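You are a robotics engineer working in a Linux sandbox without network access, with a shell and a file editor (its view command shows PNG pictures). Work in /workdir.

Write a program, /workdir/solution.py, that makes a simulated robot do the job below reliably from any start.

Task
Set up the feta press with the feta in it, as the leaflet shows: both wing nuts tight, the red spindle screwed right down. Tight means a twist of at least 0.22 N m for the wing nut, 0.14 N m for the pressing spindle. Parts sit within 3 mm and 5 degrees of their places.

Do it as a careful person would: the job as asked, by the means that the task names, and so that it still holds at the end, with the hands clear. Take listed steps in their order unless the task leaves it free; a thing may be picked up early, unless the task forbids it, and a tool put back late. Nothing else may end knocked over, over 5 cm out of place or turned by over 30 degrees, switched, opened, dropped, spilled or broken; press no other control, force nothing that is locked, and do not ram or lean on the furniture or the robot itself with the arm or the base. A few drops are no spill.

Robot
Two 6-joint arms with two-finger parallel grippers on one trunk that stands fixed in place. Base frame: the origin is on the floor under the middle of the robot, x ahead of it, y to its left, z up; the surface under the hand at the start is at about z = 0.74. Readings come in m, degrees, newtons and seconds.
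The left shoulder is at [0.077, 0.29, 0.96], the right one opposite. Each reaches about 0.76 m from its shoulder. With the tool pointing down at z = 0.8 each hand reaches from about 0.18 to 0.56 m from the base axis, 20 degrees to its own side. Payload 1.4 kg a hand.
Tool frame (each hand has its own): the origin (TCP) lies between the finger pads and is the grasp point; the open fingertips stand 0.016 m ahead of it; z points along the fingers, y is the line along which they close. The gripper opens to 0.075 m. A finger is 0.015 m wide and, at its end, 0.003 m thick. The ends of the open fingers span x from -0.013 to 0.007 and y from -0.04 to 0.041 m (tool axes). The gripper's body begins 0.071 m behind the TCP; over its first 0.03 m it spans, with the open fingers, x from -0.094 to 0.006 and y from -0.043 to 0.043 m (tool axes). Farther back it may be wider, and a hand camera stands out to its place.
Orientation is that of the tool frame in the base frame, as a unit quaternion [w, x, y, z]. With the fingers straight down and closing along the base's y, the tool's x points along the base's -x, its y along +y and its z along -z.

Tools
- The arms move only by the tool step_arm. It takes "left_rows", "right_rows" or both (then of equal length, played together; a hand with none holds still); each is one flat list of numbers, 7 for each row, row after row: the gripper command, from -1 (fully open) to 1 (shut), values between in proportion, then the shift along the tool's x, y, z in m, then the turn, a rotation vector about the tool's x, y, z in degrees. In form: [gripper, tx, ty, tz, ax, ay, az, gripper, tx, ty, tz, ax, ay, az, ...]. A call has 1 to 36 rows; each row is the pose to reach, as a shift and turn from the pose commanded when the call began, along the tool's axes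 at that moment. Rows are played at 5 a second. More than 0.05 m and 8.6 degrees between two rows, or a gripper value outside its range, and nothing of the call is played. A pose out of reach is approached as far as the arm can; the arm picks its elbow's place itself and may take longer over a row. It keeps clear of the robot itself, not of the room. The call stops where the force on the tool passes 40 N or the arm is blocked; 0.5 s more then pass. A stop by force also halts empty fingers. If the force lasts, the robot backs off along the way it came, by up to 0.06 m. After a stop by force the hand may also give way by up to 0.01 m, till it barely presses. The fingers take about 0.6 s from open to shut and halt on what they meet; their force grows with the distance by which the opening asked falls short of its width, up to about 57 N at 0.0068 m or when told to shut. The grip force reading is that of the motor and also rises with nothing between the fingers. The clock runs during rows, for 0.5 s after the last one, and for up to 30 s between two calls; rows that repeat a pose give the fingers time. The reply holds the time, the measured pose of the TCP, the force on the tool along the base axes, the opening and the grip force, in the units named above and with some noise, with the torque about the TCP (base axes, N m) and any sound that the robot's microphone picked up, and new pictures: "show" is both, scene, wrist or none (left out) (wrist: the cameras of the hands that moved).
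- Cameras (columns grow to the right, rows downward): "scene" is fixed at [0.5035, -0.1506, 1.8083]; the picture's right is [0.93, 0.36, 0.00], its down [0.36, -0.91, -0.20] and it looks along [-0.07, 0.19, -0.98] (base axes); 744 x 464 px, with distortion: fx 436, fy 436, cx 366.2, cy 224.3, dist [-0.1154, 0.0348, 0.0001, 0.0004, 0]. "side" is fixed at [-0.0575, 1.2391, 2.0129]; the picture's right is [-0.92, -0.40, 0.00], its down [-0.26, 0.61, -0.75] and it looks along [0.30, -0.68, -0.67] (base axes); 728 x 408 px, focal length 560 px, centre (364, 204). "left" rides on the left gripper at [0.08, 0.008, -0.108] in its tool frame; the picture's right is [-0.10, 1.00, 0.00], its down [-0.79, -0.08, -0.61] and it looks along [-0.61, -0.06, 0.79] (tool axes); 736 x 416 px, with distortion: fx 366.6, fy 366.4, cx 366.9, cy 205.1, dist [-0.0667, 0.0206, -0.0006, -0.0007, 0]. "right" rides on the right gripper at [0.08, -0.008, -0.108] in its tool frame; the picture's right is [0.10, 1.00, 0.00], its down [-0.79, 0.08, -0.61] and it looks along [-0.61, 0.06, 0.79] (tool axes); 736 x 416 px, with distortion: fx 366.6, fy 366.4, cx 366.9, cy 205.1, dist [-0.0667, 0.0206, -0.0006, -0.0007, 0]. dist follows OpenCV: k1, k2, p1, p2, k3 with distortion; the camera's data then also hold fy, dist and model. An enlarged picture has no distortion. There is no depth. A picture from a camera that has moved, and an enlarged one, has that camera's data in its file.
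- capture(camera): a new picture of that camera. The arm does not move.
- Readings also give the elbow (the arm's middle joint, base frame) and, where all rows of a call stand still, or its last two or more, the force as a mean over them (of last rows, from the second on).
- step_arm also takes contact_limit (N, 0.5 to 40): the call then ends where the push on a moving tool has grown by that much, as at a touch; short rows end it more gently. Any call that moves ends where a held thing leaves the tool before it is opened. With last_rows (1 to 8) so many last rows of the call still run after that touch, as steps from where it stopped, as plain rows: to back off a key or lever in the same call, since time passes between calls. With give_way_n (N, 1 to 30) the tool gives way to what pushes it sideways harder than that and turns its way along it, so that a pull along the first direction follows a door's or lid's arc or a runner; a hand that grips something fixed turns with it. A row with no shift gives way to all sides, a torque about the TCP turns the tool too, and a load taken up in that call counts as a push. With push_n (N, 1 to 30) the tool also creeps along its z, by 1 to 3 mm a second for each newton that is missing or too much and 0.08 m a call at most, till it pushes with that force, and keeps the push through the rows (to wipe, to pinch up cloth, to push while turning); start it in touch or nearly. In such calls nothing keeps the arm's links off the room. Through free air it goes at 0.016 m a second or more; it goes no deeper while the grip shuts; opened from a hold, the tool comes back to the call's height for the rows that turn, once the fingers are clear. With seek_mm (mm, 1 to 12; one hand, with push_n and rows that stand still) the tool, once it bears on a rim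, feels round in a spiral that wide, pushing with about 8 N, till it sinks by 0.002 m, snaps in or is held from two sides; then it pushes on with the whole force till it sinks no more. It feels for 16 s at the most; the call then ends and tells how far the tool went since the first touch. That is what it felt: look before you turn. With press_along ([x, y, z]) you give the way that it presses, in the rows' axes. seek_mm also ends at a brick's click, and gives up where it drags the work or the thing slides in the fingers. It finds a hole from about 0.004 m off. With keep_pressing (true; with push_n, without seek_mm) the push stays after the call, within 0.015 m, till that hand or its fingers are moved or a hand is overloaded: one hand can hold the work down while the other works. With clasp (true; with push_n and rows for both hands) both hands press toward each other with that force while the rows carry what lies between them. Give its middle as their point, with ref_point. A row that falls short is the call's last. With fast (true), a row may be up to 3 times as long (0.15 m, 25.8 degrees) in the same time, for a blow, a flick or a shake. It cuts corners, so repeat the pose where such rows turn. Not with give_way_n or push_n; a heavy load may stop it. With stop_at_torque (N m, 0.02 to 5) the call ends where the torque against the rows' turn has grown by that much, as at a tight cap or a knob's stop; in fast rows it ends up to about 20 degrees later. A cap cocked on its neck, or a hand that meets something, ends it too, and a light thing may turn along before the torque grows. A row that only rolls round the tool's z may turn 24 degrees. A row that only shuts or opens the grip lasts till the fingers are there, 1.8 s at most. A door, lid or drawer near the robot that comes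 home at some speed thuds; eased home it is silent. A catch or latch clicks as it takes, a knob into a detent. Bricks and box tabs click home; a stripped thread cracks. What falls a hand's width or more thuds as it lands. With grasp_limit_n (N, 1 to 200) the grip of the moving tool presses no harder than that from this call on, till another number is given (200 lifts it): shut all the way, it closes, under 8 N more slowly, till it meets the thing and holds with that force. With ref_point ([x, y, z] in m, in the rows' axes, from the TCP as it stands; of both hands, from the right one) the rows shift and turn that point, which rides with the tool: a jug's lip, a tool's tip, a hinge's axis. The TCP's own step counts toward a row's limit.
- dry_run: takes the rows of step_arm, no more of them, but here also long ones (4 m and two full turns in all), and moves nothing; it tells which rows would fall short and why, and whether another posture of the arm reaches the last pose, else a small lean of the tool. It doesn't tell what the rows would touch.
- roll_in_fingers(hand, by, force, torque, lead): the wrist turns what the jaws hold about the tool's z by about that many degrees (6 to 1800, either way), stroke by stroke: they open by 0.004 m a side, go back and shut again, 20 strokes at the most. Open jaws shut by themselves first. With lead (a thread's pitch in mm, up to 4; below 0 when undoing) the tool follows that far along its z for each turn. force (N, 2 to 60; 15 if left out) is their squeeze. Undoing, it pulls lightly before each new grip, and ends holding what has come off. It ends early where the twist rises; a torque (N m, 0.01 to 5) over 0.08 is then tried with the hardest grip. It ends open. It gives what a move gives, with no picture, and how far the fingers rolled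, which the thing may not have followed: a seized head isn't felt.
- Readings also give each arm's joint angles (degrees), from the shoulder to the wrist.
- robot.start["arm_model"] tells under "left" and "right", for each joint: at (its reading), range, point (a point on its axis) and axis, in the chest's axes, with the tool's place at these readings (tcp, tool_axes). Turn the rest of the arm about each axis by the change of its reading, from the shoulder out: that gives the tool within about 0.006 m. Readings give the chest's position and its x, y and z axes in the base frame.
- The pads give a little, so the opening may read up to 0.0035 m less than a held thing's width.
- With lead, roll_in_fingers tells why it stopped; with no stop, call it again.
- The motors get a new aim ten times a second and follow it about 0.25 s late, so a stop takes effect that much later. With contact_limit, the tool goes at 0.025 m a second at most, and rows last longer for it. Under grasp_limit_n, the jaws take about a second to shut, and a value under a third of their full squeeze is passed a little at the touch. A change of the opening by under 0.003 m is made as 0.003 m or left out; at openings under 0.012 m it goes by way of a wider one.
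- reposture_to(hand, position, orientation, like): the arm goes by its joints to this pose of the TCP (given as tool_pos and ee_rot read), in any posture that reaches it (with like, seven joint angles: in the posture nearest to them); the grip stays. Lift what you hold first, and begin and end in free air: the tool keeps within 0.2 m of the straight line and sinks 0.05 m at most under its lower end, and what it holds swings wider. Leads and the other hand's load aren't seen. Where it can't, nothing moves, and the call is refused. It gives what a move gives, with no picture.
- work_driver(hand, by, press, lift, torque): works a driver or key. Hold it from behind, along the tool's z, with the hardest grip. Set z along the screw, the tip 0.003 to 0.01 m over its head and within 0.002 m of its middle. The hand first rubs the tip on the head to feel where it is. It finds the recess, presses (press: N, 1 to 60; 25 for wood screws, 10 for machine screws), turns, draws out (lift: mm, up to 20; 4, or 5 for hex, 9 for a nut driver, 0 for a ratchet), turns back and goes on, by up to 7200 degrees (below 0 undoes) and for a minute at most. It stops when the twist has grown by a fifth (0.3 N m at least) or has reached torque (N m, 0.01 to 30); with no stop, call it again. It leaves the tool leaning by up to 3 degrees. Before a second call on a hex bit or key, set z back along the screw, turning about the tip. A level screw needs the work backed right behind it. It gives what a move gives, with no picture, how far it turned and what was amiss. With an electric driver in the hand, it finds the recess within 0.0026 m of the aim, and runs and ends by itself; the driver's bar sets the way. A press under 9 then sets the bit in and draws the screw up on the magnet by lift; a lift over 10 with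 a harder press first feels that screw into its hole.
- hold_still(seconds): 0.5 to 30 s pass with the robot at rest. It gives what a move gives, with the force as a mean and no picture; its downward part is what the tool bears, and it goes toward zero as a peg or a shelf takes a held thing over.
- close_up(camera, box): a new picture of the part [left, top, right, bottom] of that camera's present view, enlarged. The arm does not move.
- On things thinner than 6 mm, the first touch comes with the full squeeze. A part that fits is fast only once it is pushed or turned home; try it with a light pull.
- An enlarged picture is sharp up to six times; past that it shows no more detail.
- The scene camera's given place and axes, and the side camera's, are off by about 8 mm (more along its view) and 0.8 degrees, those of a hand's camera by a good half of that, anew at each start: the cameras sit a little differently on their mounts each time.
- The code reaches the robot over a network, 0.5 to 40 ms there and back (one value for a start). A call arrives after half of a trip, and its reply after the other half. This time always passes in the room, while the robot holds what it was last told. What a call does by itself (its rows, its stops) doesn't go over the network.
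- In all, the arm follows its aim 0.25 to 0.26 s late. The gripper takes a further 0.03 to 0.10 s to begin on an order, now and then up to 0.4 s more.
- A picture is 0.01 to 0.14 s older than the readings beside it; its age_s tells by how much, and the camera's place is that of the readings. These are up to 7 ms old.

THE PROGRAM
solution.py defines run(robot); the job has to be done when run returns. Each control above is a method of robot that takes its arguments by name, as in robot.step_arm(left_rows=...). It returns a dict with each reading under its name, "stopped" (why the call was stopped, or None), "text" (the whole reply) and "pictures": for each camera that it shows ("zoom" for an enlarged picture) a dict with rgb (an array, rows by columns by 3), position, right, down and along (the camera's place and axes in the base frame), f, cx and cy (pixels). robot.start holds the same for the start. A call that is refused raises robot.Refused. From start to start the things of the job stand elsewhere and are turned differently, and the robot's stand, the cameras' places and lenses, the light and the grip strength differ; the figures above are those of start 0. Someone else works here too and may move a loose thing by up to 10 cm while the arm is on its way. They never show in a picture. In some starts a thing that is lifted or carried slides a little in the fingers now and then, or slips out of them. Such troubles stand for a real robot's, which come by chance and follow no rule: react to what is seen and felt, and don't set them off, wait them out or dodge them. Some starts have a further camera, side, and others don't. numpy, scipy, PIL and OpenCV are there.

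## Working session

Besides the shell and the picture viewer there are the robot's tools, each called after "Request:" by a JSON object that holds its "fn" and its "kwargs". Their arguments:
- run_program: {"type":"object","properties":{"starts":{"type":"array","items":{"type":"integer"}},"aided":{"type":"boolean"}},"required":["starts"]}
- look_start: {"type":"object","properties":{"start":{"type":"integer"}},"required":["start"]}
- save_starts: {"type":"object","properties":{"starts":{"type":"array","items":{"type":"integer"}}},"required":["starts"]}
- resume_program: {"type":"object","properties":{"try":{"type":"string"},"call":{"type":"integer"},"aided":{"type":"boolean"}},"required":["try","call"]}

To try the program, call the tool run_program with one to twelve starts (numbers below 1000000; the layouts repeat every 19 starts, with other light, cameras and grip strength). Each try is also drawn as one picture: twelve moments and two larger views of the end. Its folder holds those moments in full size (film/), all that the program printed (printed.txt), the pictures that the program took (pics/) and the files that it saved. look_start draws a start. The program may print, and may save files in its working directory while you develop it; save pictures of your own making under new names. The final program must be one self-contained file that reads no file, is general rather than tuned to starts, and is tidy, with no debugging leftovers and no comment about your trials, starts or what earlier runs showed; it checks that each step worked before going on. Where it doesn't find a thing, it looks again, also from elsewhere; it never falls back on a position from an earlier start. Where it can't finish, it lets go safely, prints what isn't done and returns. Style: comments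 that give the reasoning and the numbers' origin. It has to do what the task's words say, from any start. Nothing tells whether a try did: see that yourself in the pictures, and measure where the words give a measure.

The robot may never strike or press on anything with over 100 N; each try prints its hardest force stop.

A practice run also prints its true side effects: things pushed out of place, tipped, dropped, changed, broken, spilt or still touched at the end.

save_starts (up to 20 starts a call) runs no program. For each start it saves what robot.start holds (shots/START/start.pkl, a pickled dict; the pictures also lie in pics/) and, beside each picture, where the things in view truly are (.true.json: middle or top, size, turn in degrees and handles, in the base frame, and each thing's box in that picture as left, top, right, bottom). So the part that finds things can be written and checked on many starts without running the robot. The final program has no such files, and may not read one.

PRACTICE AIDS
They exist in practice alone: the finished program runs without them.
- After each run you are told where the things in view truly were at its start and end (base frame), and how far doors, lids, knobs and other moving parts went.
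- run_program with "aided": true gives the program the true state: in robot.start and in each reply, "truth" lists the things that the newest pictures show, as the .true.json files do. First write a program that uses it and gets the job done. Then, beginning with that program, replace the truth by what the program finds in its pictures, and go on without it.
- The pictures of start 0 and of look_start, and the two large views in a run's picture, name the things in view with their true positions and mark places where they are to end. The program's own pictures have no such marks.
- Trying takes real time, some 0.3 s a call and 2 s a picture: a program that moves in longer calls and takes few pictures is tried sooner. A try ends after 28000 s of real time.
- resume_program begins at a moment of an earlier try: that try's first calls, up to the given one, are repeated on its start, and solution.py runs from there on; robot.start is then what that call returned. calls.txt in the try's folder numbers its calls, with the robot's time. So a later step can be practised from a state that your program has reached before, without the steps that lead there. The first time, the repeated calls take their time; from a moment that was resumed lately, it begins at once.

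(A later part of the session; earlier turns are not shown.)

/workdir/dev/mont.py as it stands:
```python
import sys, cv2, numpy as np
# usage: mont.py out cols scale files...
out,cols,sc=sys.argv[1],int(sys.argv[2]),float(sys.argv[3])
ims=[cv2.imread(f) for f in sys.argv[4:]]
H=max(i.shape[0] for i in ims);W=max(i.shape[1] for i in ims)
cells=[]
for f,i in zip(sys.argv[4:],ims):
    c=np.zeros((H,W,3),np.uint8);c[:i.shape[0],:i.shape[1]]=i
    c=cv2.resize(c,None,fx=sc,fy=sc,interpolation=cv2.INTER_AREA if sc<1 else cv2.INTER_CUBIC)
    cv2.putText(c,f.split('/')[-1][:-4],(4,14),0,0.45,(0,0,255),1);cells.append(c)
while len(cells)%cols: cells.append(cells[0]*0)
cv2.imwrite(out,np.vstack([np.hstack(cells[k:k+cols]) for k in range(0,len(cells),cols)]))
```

Request:
{"fn": "run_program", "kwargs": {"starts": [128,129,132,135,137,138,140,141,143,145], "aided": true}}

```text
start 128: the program ran to its end; ended at 1953 s after 1221 calls; force stops 0; side effects: none; picture: runs/041_start128/film.png
truly, at the start (base frame, m): press base middle [0.507, 0.08, 0.807], turned -24.0 degrees; drip tray middle [0.614, 0.296, 0.761], turned -102.0 degrees; drain plate middle [0.495, 0.321, 0.766], turned -102.0 degrees; cheese mould middle [0.369, 0.335, 0.779], turned 105.0 degrees; feta block middle [0.304, -0.283, 0.76], turned -76.0 degrees; pressing plate middle [0.329, -0.127, 0.767], turned 57.0 degrees; cross bar middle [0.615, -0.199, 0.769], turned -82.0 degrees; spacer tube middle [0.482, 0.456, 0.795], turned -102.0 degrees; spacer tube middle [0.58, 0.436, 0.795], turned -102.0 degrees; wing nut middle [0.506, -0.196, 0.76], turned 83.0 degrees; wing nut middle [0.399, -0.255, 0.76], turned 169.0 degrees; pressing spindle middle [0.562, -0.304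, 0.773], turned 108.0 degrees; white prep board middle [0.511, 0.353, 0.753], turned -102.0 degrees; green prep board middle [0.496, -0.215, 0.757], turned -82.0 degrees
truly, at the end (base frame, m): press base middle [0.408, -0.054, 0.807], turned 126.0 degrees; drip tray middle [0.408, -0.055, 0.773], turned -54.0 degrees; drain plate middle [0.408, -0.057, 0.782], turned -54.0 degrees; cheese mould middle [0.408, -0.059, 0.801], turned -54.0 degrees; feta block middle [0.407, -0.061, 0.794], turned 126.0 degrees; pressing plate middle [0.409, -0.059, 0.829], turned 126.0 degrees; cross bar middle [0.409, -0.054, 0.857], turned 126.0 degrees; spacer tube middle [0.357, 0.017, 0.807], turned -39.0 degrees; spacer tube middle [0.459, -0.126, 0.807], turned -161.0 degrees; wing nut middle [0.46, -0.125, 0.875], turned -3.0 degrees; wing nut middle [0.357, 0.017, 0.875], turned -55.0 degrees; pressing spindle middle [0.409, -0.054, 0.876], turned -32.0 degrees
A hitch: the bar lies otherwise than planned.
A hitch: the nut lies otherwise than planned.
A hitch: the nut lies otherwise than planned.
A hitch: the nut isn't where it was.
A hitch: the spindle doesn't find its thread.
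A hitch: the spindle doesn't find its thread.
A hitch: the base isn't where it was.
A hitch: the arm was stopped on its way.
A hitch: the base isn't where it was.
A hitch: the spindle has slipped.
A hitch: the spindle isn't where it was.
A hitch: the spindle isn't where it was.
A hitch: the spindle isn't where it was.
DONE real 3895 cpu 307 rss 287 ['345:bar lies otherwise than planned', '396:nut lies otherwise than planned', '593:nut lies otherwise than planned', "655:nut isn't where it was", "950:spindle doesn't find its thread", "1054:spindle doesn't find its thread", "1058:base isn't where it was", '1060:arm was stopped on its way', "1076:base isn't where it was", '1077:spindle has slipped', "1098:spindle isn't where it was", "1112:spindle isn't where it was", "1125:spindle isn't where it was"]

start 129: the program ran to its end; ended at 1360 s after 783 calls; force stops 0; side effects: none; picture: runs/041_start129/film.png
truly, at the start (base frame, m): press base middle [0.392, 0.158, 0.807], turned 164.0 degrees; drip tray middle [0.562, 0.464, 0.761], turned -87.0 degrees; drain plate middle [0.437, 0.381, 0.766], turned -101.0 degrees; cheese mould middle [0.3, 0.508, 0.779], turned -78.0 degrees; feta block middle [0.443, -0.06, 0.772], turned -90.0 degrees; pressing plate middle [0.305, -0.006, 0.767], turned -149.0 degrees; cross bar middle [0.528, -0.11, 0.769], turned -90.0 degrees; spacer tube middle [0.361, 0.53, 0.795], turned -85.0 degrees; spacer tube middle [0.461, 0.539, 0.795], turned -85.0 degrees; wing nut middle [0.368, -0.179, 0.763], turned -90.0 degrees; wing nut middle [0.277, -0.147, 0.76], turned -134.0 degrees; pressing spindle middle [0.448, -0.18, 0.783], turned -90.0 degrees; green prep board middle [0.408, -0.11, 0.757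], turned -90.0 degrees; white prep board middle [0.419, 0.44, 0.753], turned -85.0 degrees
truly, at the end (base frame, m): press base middle [0.392, 0.158, 0.807], turned 164.0 degrees; drip tray middle [0.391, 0.158, 0.773], turned 164.0 degrees; drain plate middle [0.392, 0.158, 0.782], turned 165.0 degrees; cheese mould middle [0.392, 0.158, 0.801], turned 165.0 degrees; feta block middle [0.391, 0.157, 0.794], turned -15.0 degrees; pressing plate middle [0.392, 0.157, 0.829], turned 165.0 degrees; cross bar middle [0.391, 0.159, 0.857], turned -16.0 degrees; spacer tube middle [0.307, 0.182, 0.807], turned 79.0 degrees; spacer tube middle [0.476, 0.134, 0.807], turned -65.0 degrees; wing nut middle [0.395, -0.131, 0.76], turned 73.0 degrees; wing nut middle [0.307, 0.181, 0.875], turned -164.0 degrees; pressing spindle middle [0.448, -0.179, 0.783], turned -90.0 degrees; white prep board middle [0.419, 0.44, 0.753], turned -85.0 degrees
A hitch: the nut lies otherwise than planned.
A hitch: the nut has slipped.
A hitch: the nut has slipped.
A hitch: the nut has slipped.
A hitch: the nut can't be brought to its place from where it seems to be.
A hitch: the nut can't be brought to its place from where it seems to be.
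A hitch: the nut can't be brought to its place from where it seems to be.
A hitch: the nut can't be brought to its place from where it seems to be.
A hitch: the nut can't be brought to its place from where it seems to be.
A hitch: the nut can't be brought to its place from where it seems to be.
A hitch: the nut can't be brought to its place from where it seems to be.
A hitch: the nut can't be brought to its place from where it seems to be.
A hitch: the nut can't be brought to its place from where it seems to be.
A hitch: the nut can't be brought to its place from where it seems to be.
A hitch: the nut can't be brought to its place from where it seems to be.
A hitch: the nut can't be brought to its place from where it seems to be.
A hitch: the nut can't be brought to its place from where it seems to be.
GAVE UP ('nut', -1) the nut can't be brought to its place from where it seems to be
real 2647 cpu 498 rss 311 ['315:nut lies otherwise than planned', '385:nut has slipped', '554:nut has slipped', '589:nut has slipped', "606:nut can't be brought to its place from whe", "622:nut can't be brought to its place from whe", "636:nut can't be brought to its place from whe", "650:nut can't be brought to its place from whe", "666:nut can't be brought to its place from whe", "680:nut can't be brought to its place from whe", "694:nut can't be brought to its place from whe", "710:nut can't be brought to its place from whe", "724:nut can't be brought to its place from whe", "738:nut can't be brought to its place from whe", "754:nut can't be brought to its place from whe", "768:nut can't be brought to its place from whe"]

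start 132: the program ran to its end; ended at 1242 s after 821 calls; force stops 0; side effects: none; picture: runs/041_start132/film.png
truly, at the start (base frame, m): press base middle [0.409, -0.007, 0.807], turned 2.0 degrees; drip tray middle [0.473, 0.206, 0.761], turned -97.0 degrees; drain plate middle [0.336, 0.253, 0.766], turned 118.0 degrees; cheese mould middle [0.536, 0.344, 0.776], turned 164.0 degrees; feta block middle [0.409, -0.228, 0.772], turned -95.0 degrees; pressing plate middle [0.251, -0.199, 0.767], turned 109.0 degrees; cross bar middle [0.489, -0.285, 0.769], turned -95.0 degrees; spacer tube middle [0.328, 0.354, 0.795], turned -97.0 degrees; spacer tube middle [0.427, 0.342, 0.795], turned -97.0 degrees; wing nut middle [0.304, -0.301, 0.76], turned 9.0 degrees; wing nut middle [0.241, -0.311, 0.76], turned 42.0 degrees; pressing spindle middle [0.411, -0.396, 0.773], turned 133.0 degrees; green prep board middle [0.37, -0.275, 0.757], turned -95.0 degrees; white prep board middle [0.366, 0.254, 0.753], turned -97.0 degrees; feta press leaflet middle [0.675, 0.028, 0.873], turned -91.0 degrees; red lead middle [0.506, -0.56, 0.743]
truly, at the end (base frame, m): press base middle [0.313, -0.013, 0.807], turned -14.0 degrees; drip tray middle [0.313, -0.012, 0.773], turned 166.0 degrees; drain plate middle [0.313, -0.012, 0.782], turned 166.0 degrees; cheese mould middle [0.314, -0.014, 0.801], turned 165.0 degrees; feta block middle [0.314, -0.014, 0.794], turned -15.0 degrees; pressing plate middle [0.315, -0.014, 0.829], turned 165.0 degrees; cross bar middle [0.313, -0.012, 0.857], turned 166.0 degrees; spacer tube middle [0.399, -0.035, 0.807], turned -80.0 degrees; spacer tube middle [0.228, 0.009, 0.807], turned -107.0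 degrees; wing nut middle [0.228, 0.009, 0.875], turned 113.0 degrees; wing nut middle [0.399, -0.035, 0.875], turned 127.0 degrees; pressing spindle middle [0.313, -0.012, 0.876], turned -162.0 degrees
A hitch: the nut lies otherwise than planned.
A hitch: the fingers met something on their way to the nut.
A hitch: the nut lies otherwise than planned.
DONE real 2337 cpu 167 rss 218 ['310:nut lies otherwise than planned', '321:fingers met something on their way to nut', '495:nut lies otherwise than planned']

start 135: the program ran to its end; ended at 1408 s after 920 calls; force stops 0; side effects: none; picture: runs/041_start135/film.png
truly, at the start (base frame, m): press base middle [0.417, 0.095, 0.807], turned 14.0 degrees; drip tray middle [0.536, 0.306, 0.761], turned -89.0 degrees; drain plate middle [0.414, 0.303, 0.766], turned -89.0 degrees; cheese mould middle [0.275, 0.266, 0.779], turned 76.0 degrees; feta block middle [0.426, -0.098, 0.772], turned -89.0 degrees; pressing plate middle [0.268, -0.068, 0.767], turned 6.0 degrees; cross bar middle [0.511, -0.147, 0.769], turned -89.0 degrees; spacer tube middle [0.371, 0.433, 0.795], turned -89.0 degrees; spacer tube middle [0.471, 0.434, 0.795], turned -89.0 degrees; wing nut middle [0.352, -0.219, 0.763], turned -89.0 degrees; wing nut middle [0.296, -0.24, 0.76], turned 168.0 degrees; pressing spindle middle [0.407, -0.258, 0.773], turned 141.0 degrees; white prep board middle [0.423, 0.339, 0.753], turned -89.0 degrees; red lead middle [0.556, -0.41, 0.743]; blue lead middle [0.556, -0.56, 0.743]; green prep board middle [0.391, -0.148, 0.757], turned -89.0 degrees
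truly, at the end (base frame, m): press base middle [0.357, 0.079, 0.807], turned 1.0 degrees; drip tray middle [0.357, 0.08, 0.773], turned -179.0 degrees; drain plate middle [0.356, 0.08, 0.782], turned -179.0 degrees; cheese mould middle [0.357, 0.08, 0.801], turned 1.0 degrees; feta block middle [0.356, 0.08, 0.794], turned -178.0 degrees; pressing plate middle [0.357, 0.08, 0.829], turned 1.0 degrees; cross bar middle [0.358, 0.079, 0.857], turned -179.0 degrees; spacer tube middle [0.445, 0.08, 0.807], turned -90.0 degrees; spacer tube middle [0.269, 0.078, 0.807], turned -149.0 degrees; wing nut middle [0.269, 0.078, 0.875], turned -40.0 degrees; wing nut middle [0.445, 0.08, 0.875], turned -175.0 degrees; pressing spindle middle [0.358, 0.079, 0.876], turned 154.0 degrees
A hitch: the bar has slipped.
A hitch: the nut lies otherwise than planned.
A hitch: the nut has slipped.
A hitch: the nut lies otherwise than planned.
DONE real 2612 cpu 202 rss 271 ['318:bar has slipped', '367:nut lies otherwise than planned', '386:nut has slipped', '403:nut lies otherwise than planned']

start 137: the program ran to its end; ended at 1374 s after 871 calls; force stops 0; side effects: none; picture: runs/041_start137/film.png
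truly, at the start (base frame, m): press base middle [0.495, 0.131, 0.807], turned 162.0 degrees; drip tray middle [0.578, 0.359, 0.761], turned -93.0 degrees; drain plate middle [0.456, 0.365, 0.766], turned -93.0 degrees; cheese mould middle [0.336, 0.437, 0.779], turned -138.0 degrees; feta block middle [0.509, -0.097, 0.772], turned -94.0 degrees; pressing plate middle [0.41, -0.077, 0.767], turned -36.0 degrees; cross bar middle [0.59, -0.153, 0.769], turned -94.0 degrees; spacer tube middle [0.423, 0.497, 0.795], turned -93.0 degrees; spacer tube middle [0.523, 0.492, 0.795], turned -93.0 degrees; wing nut middle [0.422, -0.244, 0.76], turned -158.0 degrees; wing nut middle [0.356, -0.208, 0.763], turned -94.0 degrees; pressing spindle middle [0.461, -0.184, 0.773], turned 166.0 degrees; white prep board middle [0.468, 0.4, 0.753], turned -93.0 degrees; red lead middle [0.606, -0.41, 0.743]; green prep board middle [0.471, -0.145, 0.757], turned -94.0 degrees; blue lead middle [0.606, -0.56, 0.743]
truly, at the end (base frame, m): press base middle [0.374, 0.185, 0.807], turned 172.0 degrees; drip tray middle [0.373, 0.184, 0.773], turned 172.0 degrees; drain plate middle [0.372, 0.186, 0.782], turned 172.0 degrees; cheese mould middle [0.373, 0.185, 0.801], turned 172.0 degrees; feta block middle [0.373, 0.185, 0.794], turned 171.0 degrees; pressing plate middle [0.374, 0.186, 0.829], turned -8.0 degrees; cross bar middle [0.373, 0.184, 0.857], turned -8.0 degrees; spacer tube middle [0.287, 0.197, 0.807], turned -161.0 degrees; spacer tube middle [0.461, 0.172, 0.807], turned -129.0 degrees; wing nut middle [0.287, 0.198, 0.875], turned -138.0 degrees; wing nut middle [0.461, 0.172, 0.875], turned -121.0 degrees; pressing spindle middle [0.373, 0.184, 0.876],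 turned 129.0 degrees
A hitch: the nut lies otherwise than planned.
DONE real 2616 cpu 188 rss 235 ['379:nut lies otherwise than planned']

start 138: the program ran to its end; ended at 1341 s after 870 calls; force stops 0; side effects: none; picture: runs/041_start138/film.png
truly, at the start (base frame, m): press base middle [0.426, 0.118, 0.807], turned 19.0 degrees; drip tray middle [0.519, 0.356, 0.761], turned -92.0 degrees; drain plate middle [0.397, 0.36, 0.766], turned -92.0 degrees; cheese mould middle [0.272, 0.354, 0.779], turned 162.0 degrees; feta block middle [0.446, -0.085, 0.772], turned 99.0 degrees; pressing plate middle [0.327, -0.036, 0.765], turned -18.0 degrees; cross bar middle [0.544, -0.184, 0.769], turned -94.0 degrees; spacer tube middle [0.361, 0.492, 0.795], turned -92.0 degrees; spacer tube middle [0.461, 0.488, 0.795], turned -92.0 degrees; wing nut middle [0.38, -0.244, 0.763], turned -94.0 degrees; wing nut middle [0.29, -0.236, 0.76], turned 161.0 degrees; pressing spindle middle [0.46, -0.249, 0.783], turned -94.0 degrees; red lead middle [0.556, -0.41, 0.743]; green prep board middle [0.424, -0.177, 0.757], turned -94.0 degrees; white prep board middle [0.408, 0.395, 0.753], turned -92.0 degrees; blue lead middle [0.556, -0.56, 0.743]
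truly, at the end (base frame, m): press base middle [0.383, 0.1, 0.807], turned 10.0 degrees; drip tray middle [0.382, 0.1, 0.773], turned -170.0 degrees; drain plate middle [0.382, 0.101, 0.782], turned -170.0 degrees; cheese mould middle [0.383, 0.1, 0.801], turned -170.0 degrees; feta block middle [0.381, 0.1, 0.794], turned 10.0 degrees; pressing plate middle [0.383, 0.099, 0.829], turned 10.0 degrees; cross bar middle [0.383, 0.1, 0.857], turned -170.0 degrees; spacer tube middle [0.469, 0.116, 0.807], turned -145.0 degrees; spacer tube middle [0.297, 0.085, 0.807], turned -22.0 degrees; wing nut middle [0.469, 0.115, 0.875], turned -1.0 degrees; wing nut middle [0.296, 0.085, 0.875], turned -150.0 degrees; pressing spindle middle [0.383, 0.1, 0.876], turned -90.0 degrees; white prep board middle [0.408, 0.395, 0.753], turned -92.0 degrees
A hitch: the fingers met something on their way to the nut.
A hitch: the fingers met something on their way to the nut.
A hitch: the fingers met something on their way to the nut.
A hitch: the fingers met something on their way to the nut.
A hitch: the fingers met something on their way to the nut.
A hitch: the fingers met something on their way to the nut.
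A hitch: the nut lies otherwise than planned.
DONE real 2442 cpu 185 rss 281 ['518:fingers met something on their way to nut', '530:fingers met something on their way to nut', '545:fingers met something on their way to nut', '558:fingers met something on their way to nut', '571:fingers met something on their way to nut', '585:fingers met something on their way to nut', '590:nut lies otherwise than planned']

start 140: the program ran to its end; ended at 1460 s after 968 calls; force stops 0; side effects: none; picture: runs/041_start140/film.png
truly, at the start (base frame, m): press base middle [0.525, 0.189, 0.807], turned -165.0 degrees; drip tray middle [0.63, 0.483, 0.761], turned 0.0 degrees; drain plate middle [0.471, 0.406, 0.766], turned -90.0 degrees; cheese mould middle [0.351, 0.519, 0.779], turned 60.0 degrees; feta block middle [0.528, -0.019, 0.772], turned -86.0 degrees; pressing plate middle [0.325, -0.217, 0.763], turned 98.0 degrees; cross bar middle [0.616, -0.063, 0.769], turned -86.0 degrees; spacer tube middle [0.431, 0.537, 0.795], turned -90.0 degrees; spacer tube middle [0.531, 0.536, 0.795], turned -90.0 degrees; wing nut middle [0.459, -0.072, 0.76], turned -70.0 degrees; wing nut middle [0.391, -0.148, 0.763], turned -86.0 degrees; pressing spindle middle [0.553, -0.111, 0.773], turned 94.0 degrees; white prep board middle [0.481, 0.441, 0.753], turned -90.0 degrees; red lead middle [0.656, -0.36, 0.743]
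truly, at the end (base frame, m): press base middle [0.397, -0.421, 0.807], turned 76.0 degrees; drip tray middle [0.398, -0.421, 0.773], turned -104.0 degrees; drain plate middle [0.399, -0.42, 0.782], turned 76.0 degrees; cheese mould middle [0.398, -0.42, 0.801], turned -104.0 degrees; feta block middle [0.4, -0.421, 0.794], turned -104.0 degrees; pressing plate middle [0.398, -0.42, 0.829], turned 76.0 degrees; cross bar middle [0.397, -0.421, 0.857], turned 76.0 degrees; spacer tube middle [0.418, -0.336, 0.807], turned 107.0 degrees; spacer tube middle [0.376, -0.507, 0.807], turned 136.0 degrees; wing nut middle [0.376, -0.507, 0.875], turned 80.0 degrees; wing nut middle [0.417, -0.336, 0.875], turned 34.0 degrees; pressing spindle middle [0.397, -0.421, 0.876], turned 96.0 degrees
A hitch: the mould has slipped.
A hitch: the bar has slipped.
A hitch: the nut lies otherwise than planned.
A hitch: the arm was stopped on its way.
A hitch: the base isn't where it was.
A hitch: the spindle has slipped.
DONE real 2718 cpu 187 rss 246 ['122:mould has slipped', '377:bar has slipped', '429:nut lies otherwise than planned', '863:arm was stopped on its way', "878:base isn't where it was", '879:spindle has slipped']

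start 141: the program ran to its end; ended at 1245 s after 838 calls; force stops 0; side effects: none; picture: runs/041_start141/film.png
truly, at the start (base frame, m): press base middle [0.385, 0.229, 0.807], turned -154.0 degrees; drip tray middle [0.508, 0.477, 0.761], turned -90.0 degrees; drain plate middle [0.386, 0.478, 0.766], turned -90.0 degrees; cheese mould middle [0.27, 0.422, 0.779], turned -105.0 degrees; feta block middle [0.45, 0.04, 0.772], turned 146.0 degrees; pressing plate middle [0.329, 0.044, 0.767], turned 105.0 degrees; cross bar middle [0.551, -0.053, 0.769], turned -92.0 degrees; spacer tube middle [0.347, 0.608, 0.795], turned -90.0 degrees; spacer tube middle [0.447, 0.608, 0.795], turned -90.0 degrees; wing nut middle [0.371, -0.045, 0.76], turned 23.0 degrees; wing nut middle [0.334, -0.145, 0.76], turned -159.0 degrees; pressing spindle middle [0.482, -0.148, 0.773], turned 96.0 degrees; green prep board middle [0.431, -0.049, 0.757], turned -92.0 degrees; white prep board middle [0.397, 0.513, 0.753], turned -90.0 degrees; feta press leaflet middle [0.726, 0.214, 0.873], turned -93.0 degrees
truly, at the end (base frame, m): press base middle [0.399, 0.218, 0.807], turned -166.0 degrees; drip tray middle [0.397, 0.218, 0.773], turned -166.0 degrees; drain plate middle [0.398, 0.218, 0.782], turned -166.0 degrees; cheese mould middle [0.397, 0.218, 0.801], turned -166.0 degrees; feta block middle [0.396, 0.217, 0.794], turned -166.0 degrees; pressing plate middle [0.397, 0.218, 0.829], turned 14.0 degrees; cross bar middle [0.399, 0.219, 0.857], turned 14.0 degrees; spacer tube middle [0.483, 0.24, 0.807], turned -14.0 degrees; spacer tube middle [0.314, 0.197, 0.807], turned -16.0 degrees; wing nut middle [0.313, 0.197, 0.875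], turned -175.0 degrees; wing nut middle [0.484, 0.24, 0.875], turned 66.0 degrees; pressing spindle middle [0.399, 0.219, 0.876], turned 134.0 degrees; white prep board middle [0.397, 0.513, 0.753], turned -90.0 degrees
A hitch: the nut lies otherwise than planned.
A hitch: the fingers met something on their way to the nut.
A hitch: the nut lies otherwise than planned.
DONE real 2412 cpu 164 rss 280 ['297:nut lies otherwise than planned', '309:fingers met something on their way to nut', '494:nut lies otherwise than planned']

start 143: the program ran to its end; ended at 1350 s after 865 calls; force stops 0; side effects: none; picture: runs/041_start143/film.png
truly, at the start (base frame, m): press base middle [0.499, 0.029, 0.807], turned -7.0 degrees; drip tray middle [0.566, 0.244, 0.761], turned -100.0 degrees; drain plate middle [0.445, 0.265, 0.766], turned -100.0 degrees; cheese mould middle [0.319, 0.203, 0.779], turned -84.0 degrees; feta block middle [0.495, -0.195, 0.772], turned -81.0 degrees; pressing plate middle [0.37, -0.187, 0.767], turned -50.0 degrees; cross bar middle [0.587, -0.231, 0.769], turned -81.0 degrees; spacer tube middle [0.428, 0.399, 0.795], turned -100.0 degrees; spacer tube middle [0.526, 0.383, 0.795], turned -100.0 degrees; wing nut middle [0.422, -0.353, 0.76], turned 121.0 degrees; wing nut middle [0.397, -0.305, 0.76], turned 14.0 degrees; pressing spindle middle [0.49, -0.314, 0.773], turned 7.0 degrees; green prep board middle [0.468, -0.25, 0.757], turned -81.0 degrees; white prep board middle [0.461, 0.298, 0.753], turned -100.0 degrees
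truly, at the end (base frame, m): press base middle [0.339, 0.073, 0.807], turned 14.0 degrees; drip tray middle [0.34, 0.073, 0.773], turned -167.0 degrees; drain plate middle [0.339, 0.072, 0.782], turned 13.0 degrees; cheese mould middle [0.339, 0.071, 0.801], turned 13.0 degrees; feta block middle [0.337, 0.071, 0.794], turned 13.0 degrees; pressing plate middle [0.338, 0.07, 0.829], turned -167.0 degrees; cross bar middle [0.338, 0.073, 0.857], turned 13.0 degrees; spacer tube middle [0.253, 0.053, 0.807], turned -86.0 degrees; spacer tube middle [0.425, 0.093, 0.807], turned -145.0 degrees; wing nut middle [0.253, 0.053, 0.875], turned -40.0 degrees; wing nut middle [0.425, 0.094, 0.875], turned 51.0 degrees; pressing spindle middle [0.338, 0.073, 0.876], turned -177.0 degrees
A hitch: the nut lies otherwise than planned.
A hitch: the nut lies otherwise than planned.
DONE real 2581 cpu 193 rss 256 ['371:nut lies otherwise than planned', '566:nut lies otherwise than planned']

start 145: the program ran to its end; ended at 1516 s after 992 calls; force stops 0; side effects: none; picture: runs/041_start145/film.png
truly, at the start (base frame, m): press base middle [0.466, 0.125, 0.807], turned -4.0 degrees; drip tray middle [0.638, 0.373, 0.759], turned -149.0 degrees; drain plate middle [0.447, 0.3, 0.766], turned -90.0 degrees; cheese mould middle [0.309, 0.275, 0.779], turned 12.0 degrees; feta block middle [0.297, -0.223, 0.767], turned 92.0 degrees; pressing plate middle [0.36, -0.083, 0.765], turned -84.0 degrees; cross bar middle [0.601, -0.206, 0.769], turned -86.0 degrees; spacer tube middle [0.407, 0.43, 0.795], turned -90.0 degrees; spacer tube middle [0.507, 0.43, 0.795], turned -90.0 degrees; wing nut middle [0.417, -0.196, 0.76], turned 175.0 degrees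; wing nut middle [0.396, -0.237, 0.76], turned 11.0 degrees; pressing spindle middle [0.507, -0.248, 0.773], turned -72.0 degrees; white prep board middle [0.457, 0.335, 0.753], turned -90.0 degrees; green prep board middle [0.481, -0.214, 0.757], turned -86.0 degrees
truly, at the end (base frame, m): press base middle [0.353, 0.126, 0.807], turned -17.0 degrees; drip tray middle [0.353, 0.126, 0.773], turned 163.0 degrees; drain plate middle [0.353, 0.126, 0.782], turned -17.0 degrees; cheese mould middle [0.353, 0.126, 0.801], turned -18.0 degrees; feta block middle [0.354, 0.126, 0.794], turned 162.0 degrees; pressing plate middle [0.353, 0.126, 0.829], turned 162.0 degrees; cross bar middle [0.353, 0.126, 0.857], turned -18.0 degrees; spacer tube middle [0.269, 0.153, 0.807], turned 10.0 degrees; spacer tube middle [0.436, 0.099, 0.807], turned -82.0 degrees; wing nut middle [0.437, 0.099, 0.875], turned 178.0 degrees; wing nut middle [0.269, 0.152, 0.875], turned -130.0 degrees; pressing spindle middle [0.353, 0.126, 0.876], turned 121.0 degrees
A hitch: the feta isn't in the fingers as it was.
A hitch: the nut lies otherwise than planned.
A hitch: the nut lies otherwise than planned.
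DONE real 2879 cpu 192 rss 314 ["244:feta isn't in fingers as it was", '467:nut lies otherwise than planned', '639:nut lies otherwise than planned']
```

```bash
cd /workdir; dev/lg 041_start140 825 882 250 | grep -v -E "steer miss|route rows" | head -130
```

```text
 825 1229.8 see spindle right f674 True [0.53 0.92 n213] d [0.2 -0.2 0.1 0. -0.2 0.1]
 825 1229.8 aim [0.8 2.3 27.9 0.4 -0.6 0.8] stray 2.5 infingers [-0.5 0.2 -0.8 1. -2. 1.]
 825 1229.8 >> line_up right 
 826 1231.0 step r 2 p [385.6 181.9 930.8] q [46 48 61 29 47 -39] w46.7 g50 F [0.8, 0.4, 0.2] M [0.0, -0.01, -0.01] 
 827 1231.9 step r 2 p [385.8 182.7 932.6] q [46 48 61 29 47 -39] w46.7 g50 F [0.2, -0.6, 0.2] M [0.05, 0.0, 0.03] 
 828 1232.8 step r 2 p [384.7 181.6 927.9] q [46 48 62 29 47 -39] w46.7 g50 F [2.2, 1.0, 0.7] M [0.02, 0.04, 0.0] 
 829 1233.8 step r 2 p [386.5 183.3 932.8] q [46 48 61 29 47 -39] w46.7 g50 F [-0.4, -0.6, -1.8] M [-0.03, -0.04, 0.02] 
 830 1233.8 see bar right f366 True [0.74 0.75 n254] [0.73 0.81 n253] d [-0.9 0.9 1.2 0.1 -0. 0.2]
 830 1233.8 see spindle right f366 True [0.67 0.90 n198] [0.67 0.92 n238] d [-0. -0.2 -0. 0. 0.1 -0.]
 831 1233.8 see spindle right f672 True [0.50 0.92 n199] d [0.1 -0.2 0. -0.1 -0.1 -0.1]
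 831 1233.8 aim [2. -0.6 7.1 0.1 -0.1 -0.6] stray 2.2 infingers [-0.3 0.2 -1.2 1. -2. 1.1]
 832 1235.1 step r 2 p [386.3 183. 934.4] q [46 48 60 30 47 -39] w46.7 g50 F [-2.2, -1.0, -0.7] M [-0.04, 0.03, -0.03] 
 833 1236.0 step r 2 p [384.1 183.3 929.7] q [46 48 61 29 47 -39] w46.7 g50 F [-0.7, -0.3, -1.1] M [-0.04, -0.03, -0.02] 
 834 1236.9 step r 2 p [385.1 184.3 933.9] q [46 48 60 30 47 -40] w46.7 g50 F [-1.7, -1.8, -0.7] M [0.0, -0.01, 0.0] 
 835 1237.8 step r 2 p [384.7 183.1 930.4] q [46 48 61 30 47 -39] w46.7 g50 F [-2.4, -0.6, 0.1] M [-0.02, -0.04, -0.05] 
 836 1237.8 see bar right f366 True [0.78 0.83 n251] [0.78 0.78 n252] d [-0.6 1.9 1.5 0.2 0. 0.2]
 836 1237.8 see spindle right f366 True [0.64 0.91 n198] [0.65 0.94 n243] d [-0. -0.2 -0.1 -0.1 0.1 -0.]
 837 1237.8 see spindle right f669 True [0.50 0.91 n198] d [0.2 0. 0.1 0.1 -0.1 -0.1]
 837 1237.8 aim [0.2 -2.7 4.3 -0.2 0.2 -0.3] stray 2.8 infingers [-0.2 0.1 -1.4 1.1 -2.1 1.1]
 838 1239.1 step r 2 p [386.2 186.5 932.6] q [46 48 60 29 47 -39] w46.7 g50 F [-1.4, -1.5, -1.4] M [0.0, -0.01, -0.02] 
 839 1240.0 step r 2 p [384.6 184.7 929.9] q [46 48 60 30 47 -39] w46.7 g49 F [0.0, 0.5, -1.0] M [-0.02, -0.02, -0.01] 
 840 1241.0 step r 2 p [385.3 185.8 932.4] q [46 48 59 30 47 -39] w46.7 g50 F [-1.1, -1.2, -2.2] M [-0.01, 0.0, -0.03] 
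 841 1241.9 step r 2 p [385.2 185.5 932.8] q [46 49 58 31 48 -40] w46.7 g50 F [-2.3, -1.6, -0.9] M [-0.01, 0.01, -0.03] 
 842 1241.9 see bar right f366 True [0.74 0.74 n240] [0.72 0.78 n242] d [-0.1 -2.6 -0.9 -0.1 -0.1 -0.6]
 842 1241.9 see spindle right f366 True [0.67 0.90 n216] [0.65 0.94 n235] d [-0.2 0.1 0. 0.2 0.2 0.]
 843 1241.9 see spindle right f670 True [0.53 0.91 n199] d [0.2 0. 0.1 0.1 -0.2 -0.1]
 843 1241.9 aim [0.7 2.8 9. 0.1 -0.1 0.9] stray 3.1 infingers [-0.3 0. -1.3 1.2 -2.3 1.]
 844 1243.2 step r 2 p [381. 182.5 928.] q [46 47 62 30 47 -39] w46.7 g50 F [1.0, 1.8, 0.5] M [0.0, -0.02, 0.02] 
 845 1244.1 step r 2 p [385.6 184.1 934.4] q [46 48 61 29 47 -39] w46.7 g50 F [-0.2, -0.9, -0.9] M [0.0, -0.03, -0.02] 
 846 1245.0 step r 2 p [383.5 182.1 929.1] q [46 47 61 29 47 -39] w46.7 g50 F [1.6, 1.0, 0.0] M [-0.04, 0.01, -0.03] 
 847 1246.0 step r 2 p [385.1 184.6 934.9] q [46 47 61 29 47 -39] w46.7 g50 F [-1.0, -0.4, -0.4] M [0.0, -0.01, 0.01] 
 848 1246.0 see bar right f366 True [0.74 0.74 n237] [0.74 0.80 n236] d [-0.7 0.3 0.1 0.1 0. -0.]
 848 1246.0 see spindle right f366 True [0.67 0.90 n216] [0.65 0.95 n234] d [-0.2 0. -0.1 0. 0.2 0.1]
 849 1246.0 see spindle right f670 True [0.53 0.90 n199] d [0.2 -0. 0.1 0. -0.2 -0.]
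 849 1246.0 aim [1.9 1.5 10.3 0.5 -0.3 -0.1] stray 2.4 infingers [-0.3 0. -1.3 1.2 -2.4 1.]
 850 1247.8 step r 2 {'contact_limit': 4} p [383.4 184. 923.3] q [46 47 63 26 47 -39] w46.7 g50 F [-0.8, -1.2, 0.4] M [-0.04, 0.0, 0.03] STOP stopped in row 1 (right hand): touch; the commanded pose now lies on the row's line, as far along as the too
 851 1248.9 step r 2 {'contact_limit': 4} p [382.7 184.7 923.3] q [46 48 63 26 48 -38] w46.7 g50 F [0.5, -0.4, 0.9] M [0.0, 0.01, 0.04] STOP stopped in row 2 (right hand): touch; the commanded pose now lies on the row's line, as far along as the tool
 852 1263.2 step r 2 {'seek_mm': 4, 'push_n': 4, 'press_along': [0.8689880927369897, -0.001502664177566504, 0.4948307151761078]} p [384.7 171.9 920.8] q [45 44 72 19 48 -37] w46.9 g50 F [0.97, -1.0, 3.92] M [-0.2, 0.82, -0.07] 
 852 1263.2 text: the right tool went since the first touch: [0.004, -0.0126, -0.0015]
 853 1263.2 see bar right f366 True [0.76 0.99 n298] [0.78 0.98 n310] d [-1.6 -2.5 -1.7 0.2 0.3 -1.8]
 853 1263.2 see tube right f366 True [0.87 0.77 n23] d [0.2 0.2 -0.1 0. -0. -0.1]
 853 1263.2 see spindle right f366 True [0.67 0.94 n185] [0.70 0.93 n216] d [-1. -0.3 -0.4 -0.5 0.8 0.2]
 854 1263.2 see spindle right f670 True [0.55 0.93 n184] d [-0.2 -0.2 -0. -0.2 0.2 0.2]
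 854 1263.2 aim [1.5 -6.5 -2.3 2. 0.6 1.1] stray 9.5 infingers [0.1 1.2 -1.3 0.3 -1.9 1.8]
 855 1264.5 step r 2 p [386.1 170.8 923.7] q [45 44 71 20 48 -38] w46.9 g50 F [4.0, 3.7, -0.6] M [0.12, 0.54, -0.2] 
 855 1264.5 >> line_up right 
 856 1265.4 step r 2 p [385.2 171.7 925.2] q [46 44 69 24 44 -38] w46.9 g50 F [3.4, -4.6, -0.8] M [0.09, 0.29, -0.01] 
 857 1266.3 step r 2 p [385.7 176.5 926.2] q [47 45 67 25 43 -38] w46.9 g50 F [3.4, -5.4, -2.9] M [-0.01, 0.06, 0.01] 
 858 1267.3 step r 2 p [379.7 180.3 925.7] q [47 45 68 24 45 -37] w46.9 g50 F [2.3, 2.1, -6.1] M [-0.17, -0.13, -0.06] 
 859 1268.2 step r 2 p [380. 180.3 926.3] q [47 45 67 25 45 -37] w46.9 g50 F [-0.3, -0.6, -10.1] M [0.09, -0.33, -0.05] 
 860 1268.2 see bar right f366 True [0.76 0.84 n278] [0.78 0.87 n288] d [-3.1 5.1 3.7 0.3 -0.4 2.8]
 860 1268.2 see spindle right f366 True [0.72 0.92 n185] [0.75 0.95 n192] d [0.2 0.1 -0.8 -0.2 -0.3 0.4]
 861 1268.2 see spindle right f668 True [0.52 0.92 n185] d [0.3 -0.2 -0.1 -0.3 -0.3 0.3]
 861 1268.2 aim [0.5 -7. -3.2 -1.9 0.3 -1.6] stray 7.2 infingers [1. 0.8 -0.9 -0. -1.3 1.1]
 862 1269.5 step r 2 p [379.3 179.2 925.] q [46 45 66 25 46 -37] w46.7 g50 F [0.0, -0.9, -11.9] M [-0.01, -0.34, -0.04] 
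 863 1270.4 step r 2 p [375.5 178. 928.8] q [46 45 65 27 47 -37] w46.7 g50 F [-2.6, -2.0, -13.6] M [-0.08, -0.08, -0.01] 
 863 1270.4 !! line_up the arm was stopped on its way
 863 1270.4 !! start_thread the arm was stopped on its way
 863 1270.4 TROUBLE the arm was stopped on its way
 863 1270.4 >> recover 
 863 1270.4 >> take_stock
 864 1277.1 step r 31 p [464.1 -343. 935.4] q [-18 38 68 72 26 14] w46.9 g50 F [6.92, 9.91, 36.48] M [-0.22, 0.13, 0.03] 
 865 1278.7 hold l 0 {'seconds': 1} p [81.4 537.8 1003.5] q [82 5 94 81 0 1] w59.5 g0 F [-0.04, 0.01, 0.09] M [0.03, -0.02, 0.01] 
 866 1280.6 step r 7 p [405.2 -445.9 930.3] q [-20 32 75 71 -9 7] w45.7 g44 F [3.23, 2.71, -6.12] M [0.97, -0.65, -0.03] 
 867 1282.1 hold l 0 {'seconds': 1} p [81.4 537.8 1003.5] q [82 5 94 81 0 1] w59.5 g0 F [-0.15, -0.26, 0.04] M [0.01, 0.02, 0.01] 
 868 1283.6 step r 5 p [393.7 -443.6 948.1] q [-20 31 73 77 -8 9] w45.7 g44 F [0.32, 0.03, -14.06] M [0.03, -0.25, 0.0] 
 869 1285.2 hold l 0 {'seconds': 1} p [81.4 537.8 1003.5] q [82 5 94 81 0 1] w59.5 g0 F [-0.21, -0.34, -0.06] M [-0.01, 0.01, -0.02] 
 874 1285.2 see base scene f1130 False [0.18 0.00 n496] [0.26 0.00 n490] d [-0. 0. -0. -0. 0. -0.]
 874 1285.2 see green board scene f1130 True [0.86 0.99 n169] [0.87 0.98 n169] d [0. 0. 0.2 -0. -0. -0.]
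 874 1285.2 see base scene f1130 True [0.63 0.97 n315] [0.70 0.94 n377] d [-1.8 0.8 3.3 0.2 4.9 0.3]
 874 1285.2 >> start_thread spindle 
 874 1285.2 leg spindle right grasp [0.2 5.2 61.1] z [-0.0, -0.85, -0.52] y [1.0, 0.01, -0.02] direct cpu 3.1
 874 1285.2 >> hover right 
 875 1294.7 step r 18 p [294.1 -472.9 950.5] q [-55 6 109 71 47 -94] w41.8 g46 F [0.18, 0.38, -13.78] M [-0.13, 0.12, 0.02] 
 876 1296.2 hold l 0 {'seconds': 1} p [81.4 537.7 1003.4] q [82 5 94 81 0 1] w59.5 g0 F [-0.13, 0.01, -0.27] M [0.03, 0.0, -0.01] 
 877 1297.7 step r 5 p [317.6 -458.5 952.6] q [-53 6 112 65 55 -90] w41.8 g45 F [0.66, -1.68, -12.84] M [-0.16, 0.14, -0.02] 
 878 1297.7 see bar right f366 False [0.31 0.75 n260] [0.27 0.90 n220] d [-0. -0. 0. 0. 0. -0.]
 878 1297.7 !! hover the base isn't where it was
 878 1297.7 !! start_thread the base isn't where it was
 878 1297.7 TROUBLE the base isn't where it was
 878 1297.7 >> recover 
 878 1297.7 >> find_again base 
 878 1297.7 >> take_stock base
 879 1301.4 step r 17 p [413.8 -413.5 980.8] q [-21 28 68 79 7 9] w0.0 g38 F [1.8, -0.9, -0.5] M [-0.01, -0.04, 0.01] STOP stopped in row 15 (right hand): the held thing left the tool; the commanded pose is now the measured one
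 879 1301.4 !! take_stock the spindle has slipped
 879 1301.4 !! find_again the spindle has slipped
 879 1301.4 !! recover the spindle has slipped
 879 1301.4 TROUBLE the spindle has slipped
 879 1301.4 >> recover 
 879 1301.4 >> shed right
 880 1303.9 hold l 0 {'seconds': 2} p [81.4 537.8 1003.5] q [82 5 94 81 0 1] w59.5 g0 F [-0.06, -0.72, -0.34] M [-0.01, -0.01, 0.01] 
 881 1305.1 step r 1 p [413.9 -413.4 980.5] q [-21 29 68 79 7 9] w75.0 g0 F [-0.06, -0.06, 0.26] M [-0.03, 0.0, 0.01] 
 882 1306.0 step r 2 p [412.8 -415.2 1020.6] q [-22 24 66 81 7 9] w75.0 g0 F [-0.4, 0.3, 0.6] M [-0.01, -0.01, -0.01] 
 882 1306.0 >> find_again spindle 
 882 1306.0 >> find_on_press spindle right
```

```bash
cd /workdir/runs/041_start140; ls ov | sed -n '/^08[3-6]/p' | tr '\n' ' '; python3 ../../dev/mont.py /tmp/m.png 2 1 ov/0848_bar.jpg ov/0848_spindle.jpg ov/0853_bar.jpg ov/0853_spindle.jpg ov/0860_bar.jpg ov/0860_spindle.jpg
```

```text
0830_bar.jpg 0830_spindle.jpg 0836_bar.jpg 0836_spindle.jpg 0842_bar.jpg 0842_spindle.jpg 0848_bar.jpg 0848_spindle.jpg 0853_bar.jpg 0853_spindle.jpg 0860_bar.jpg 0860_spindle.jpg 
```

View /tmp/m.png

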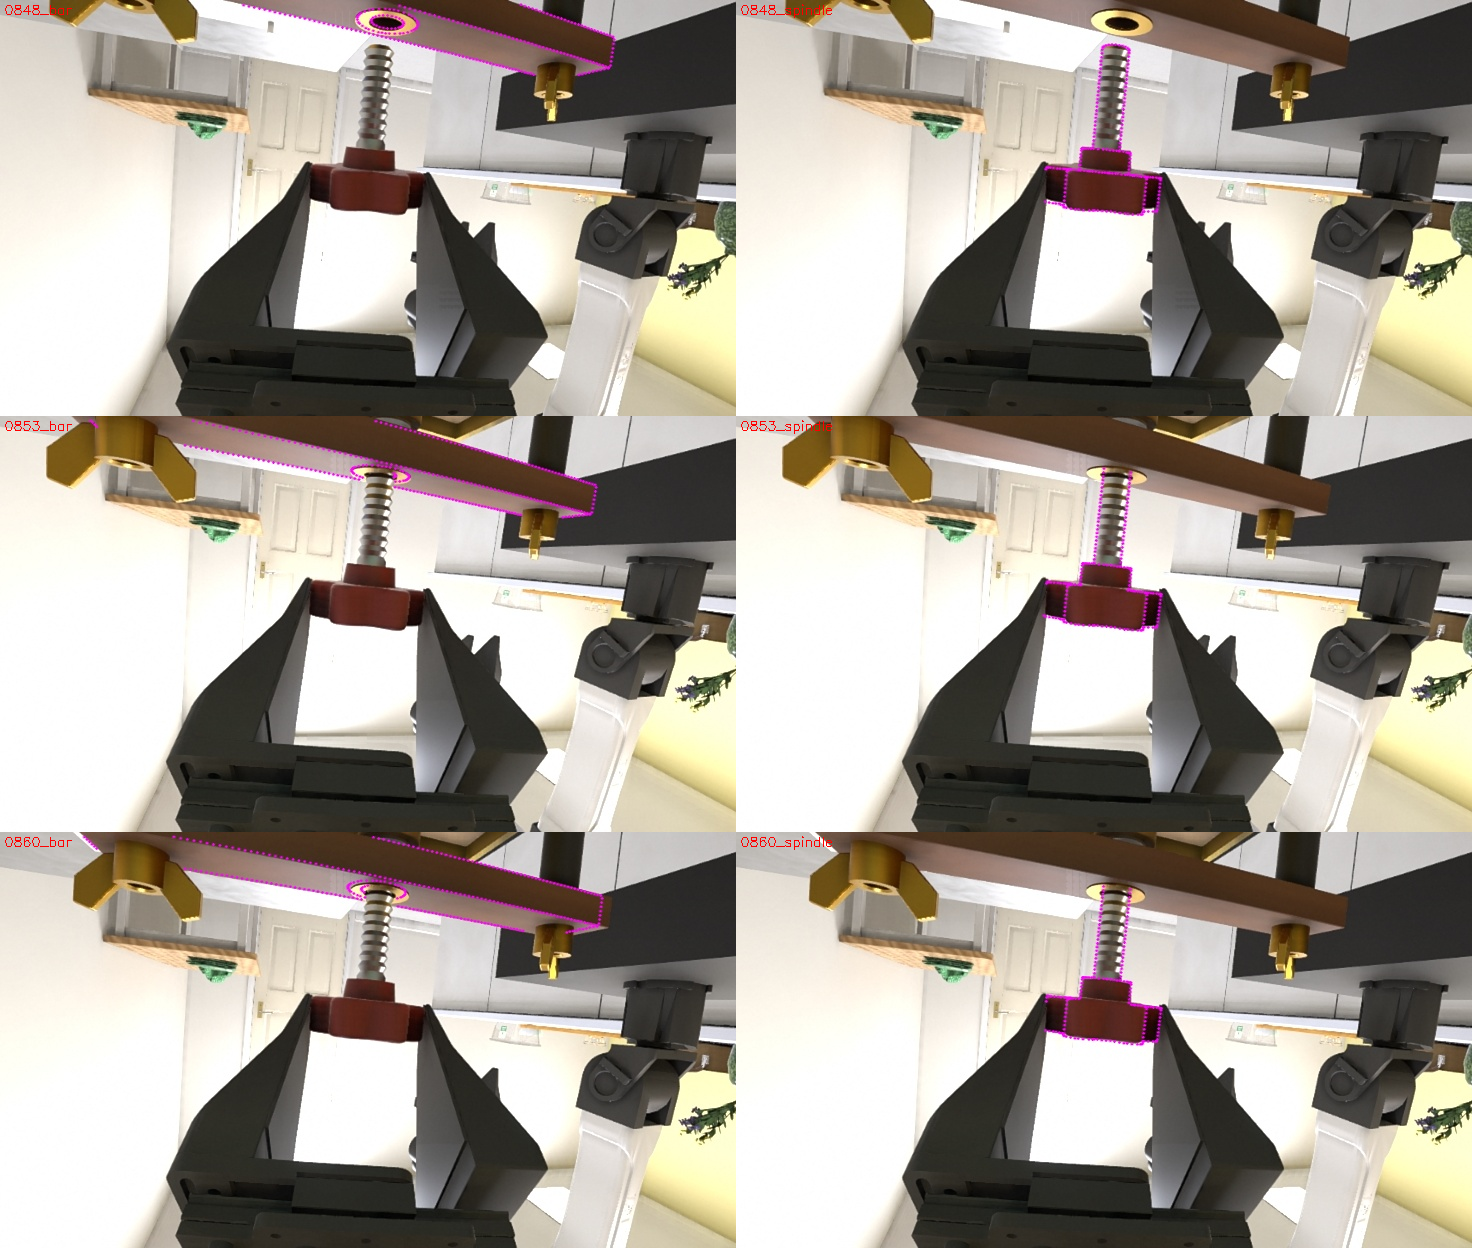

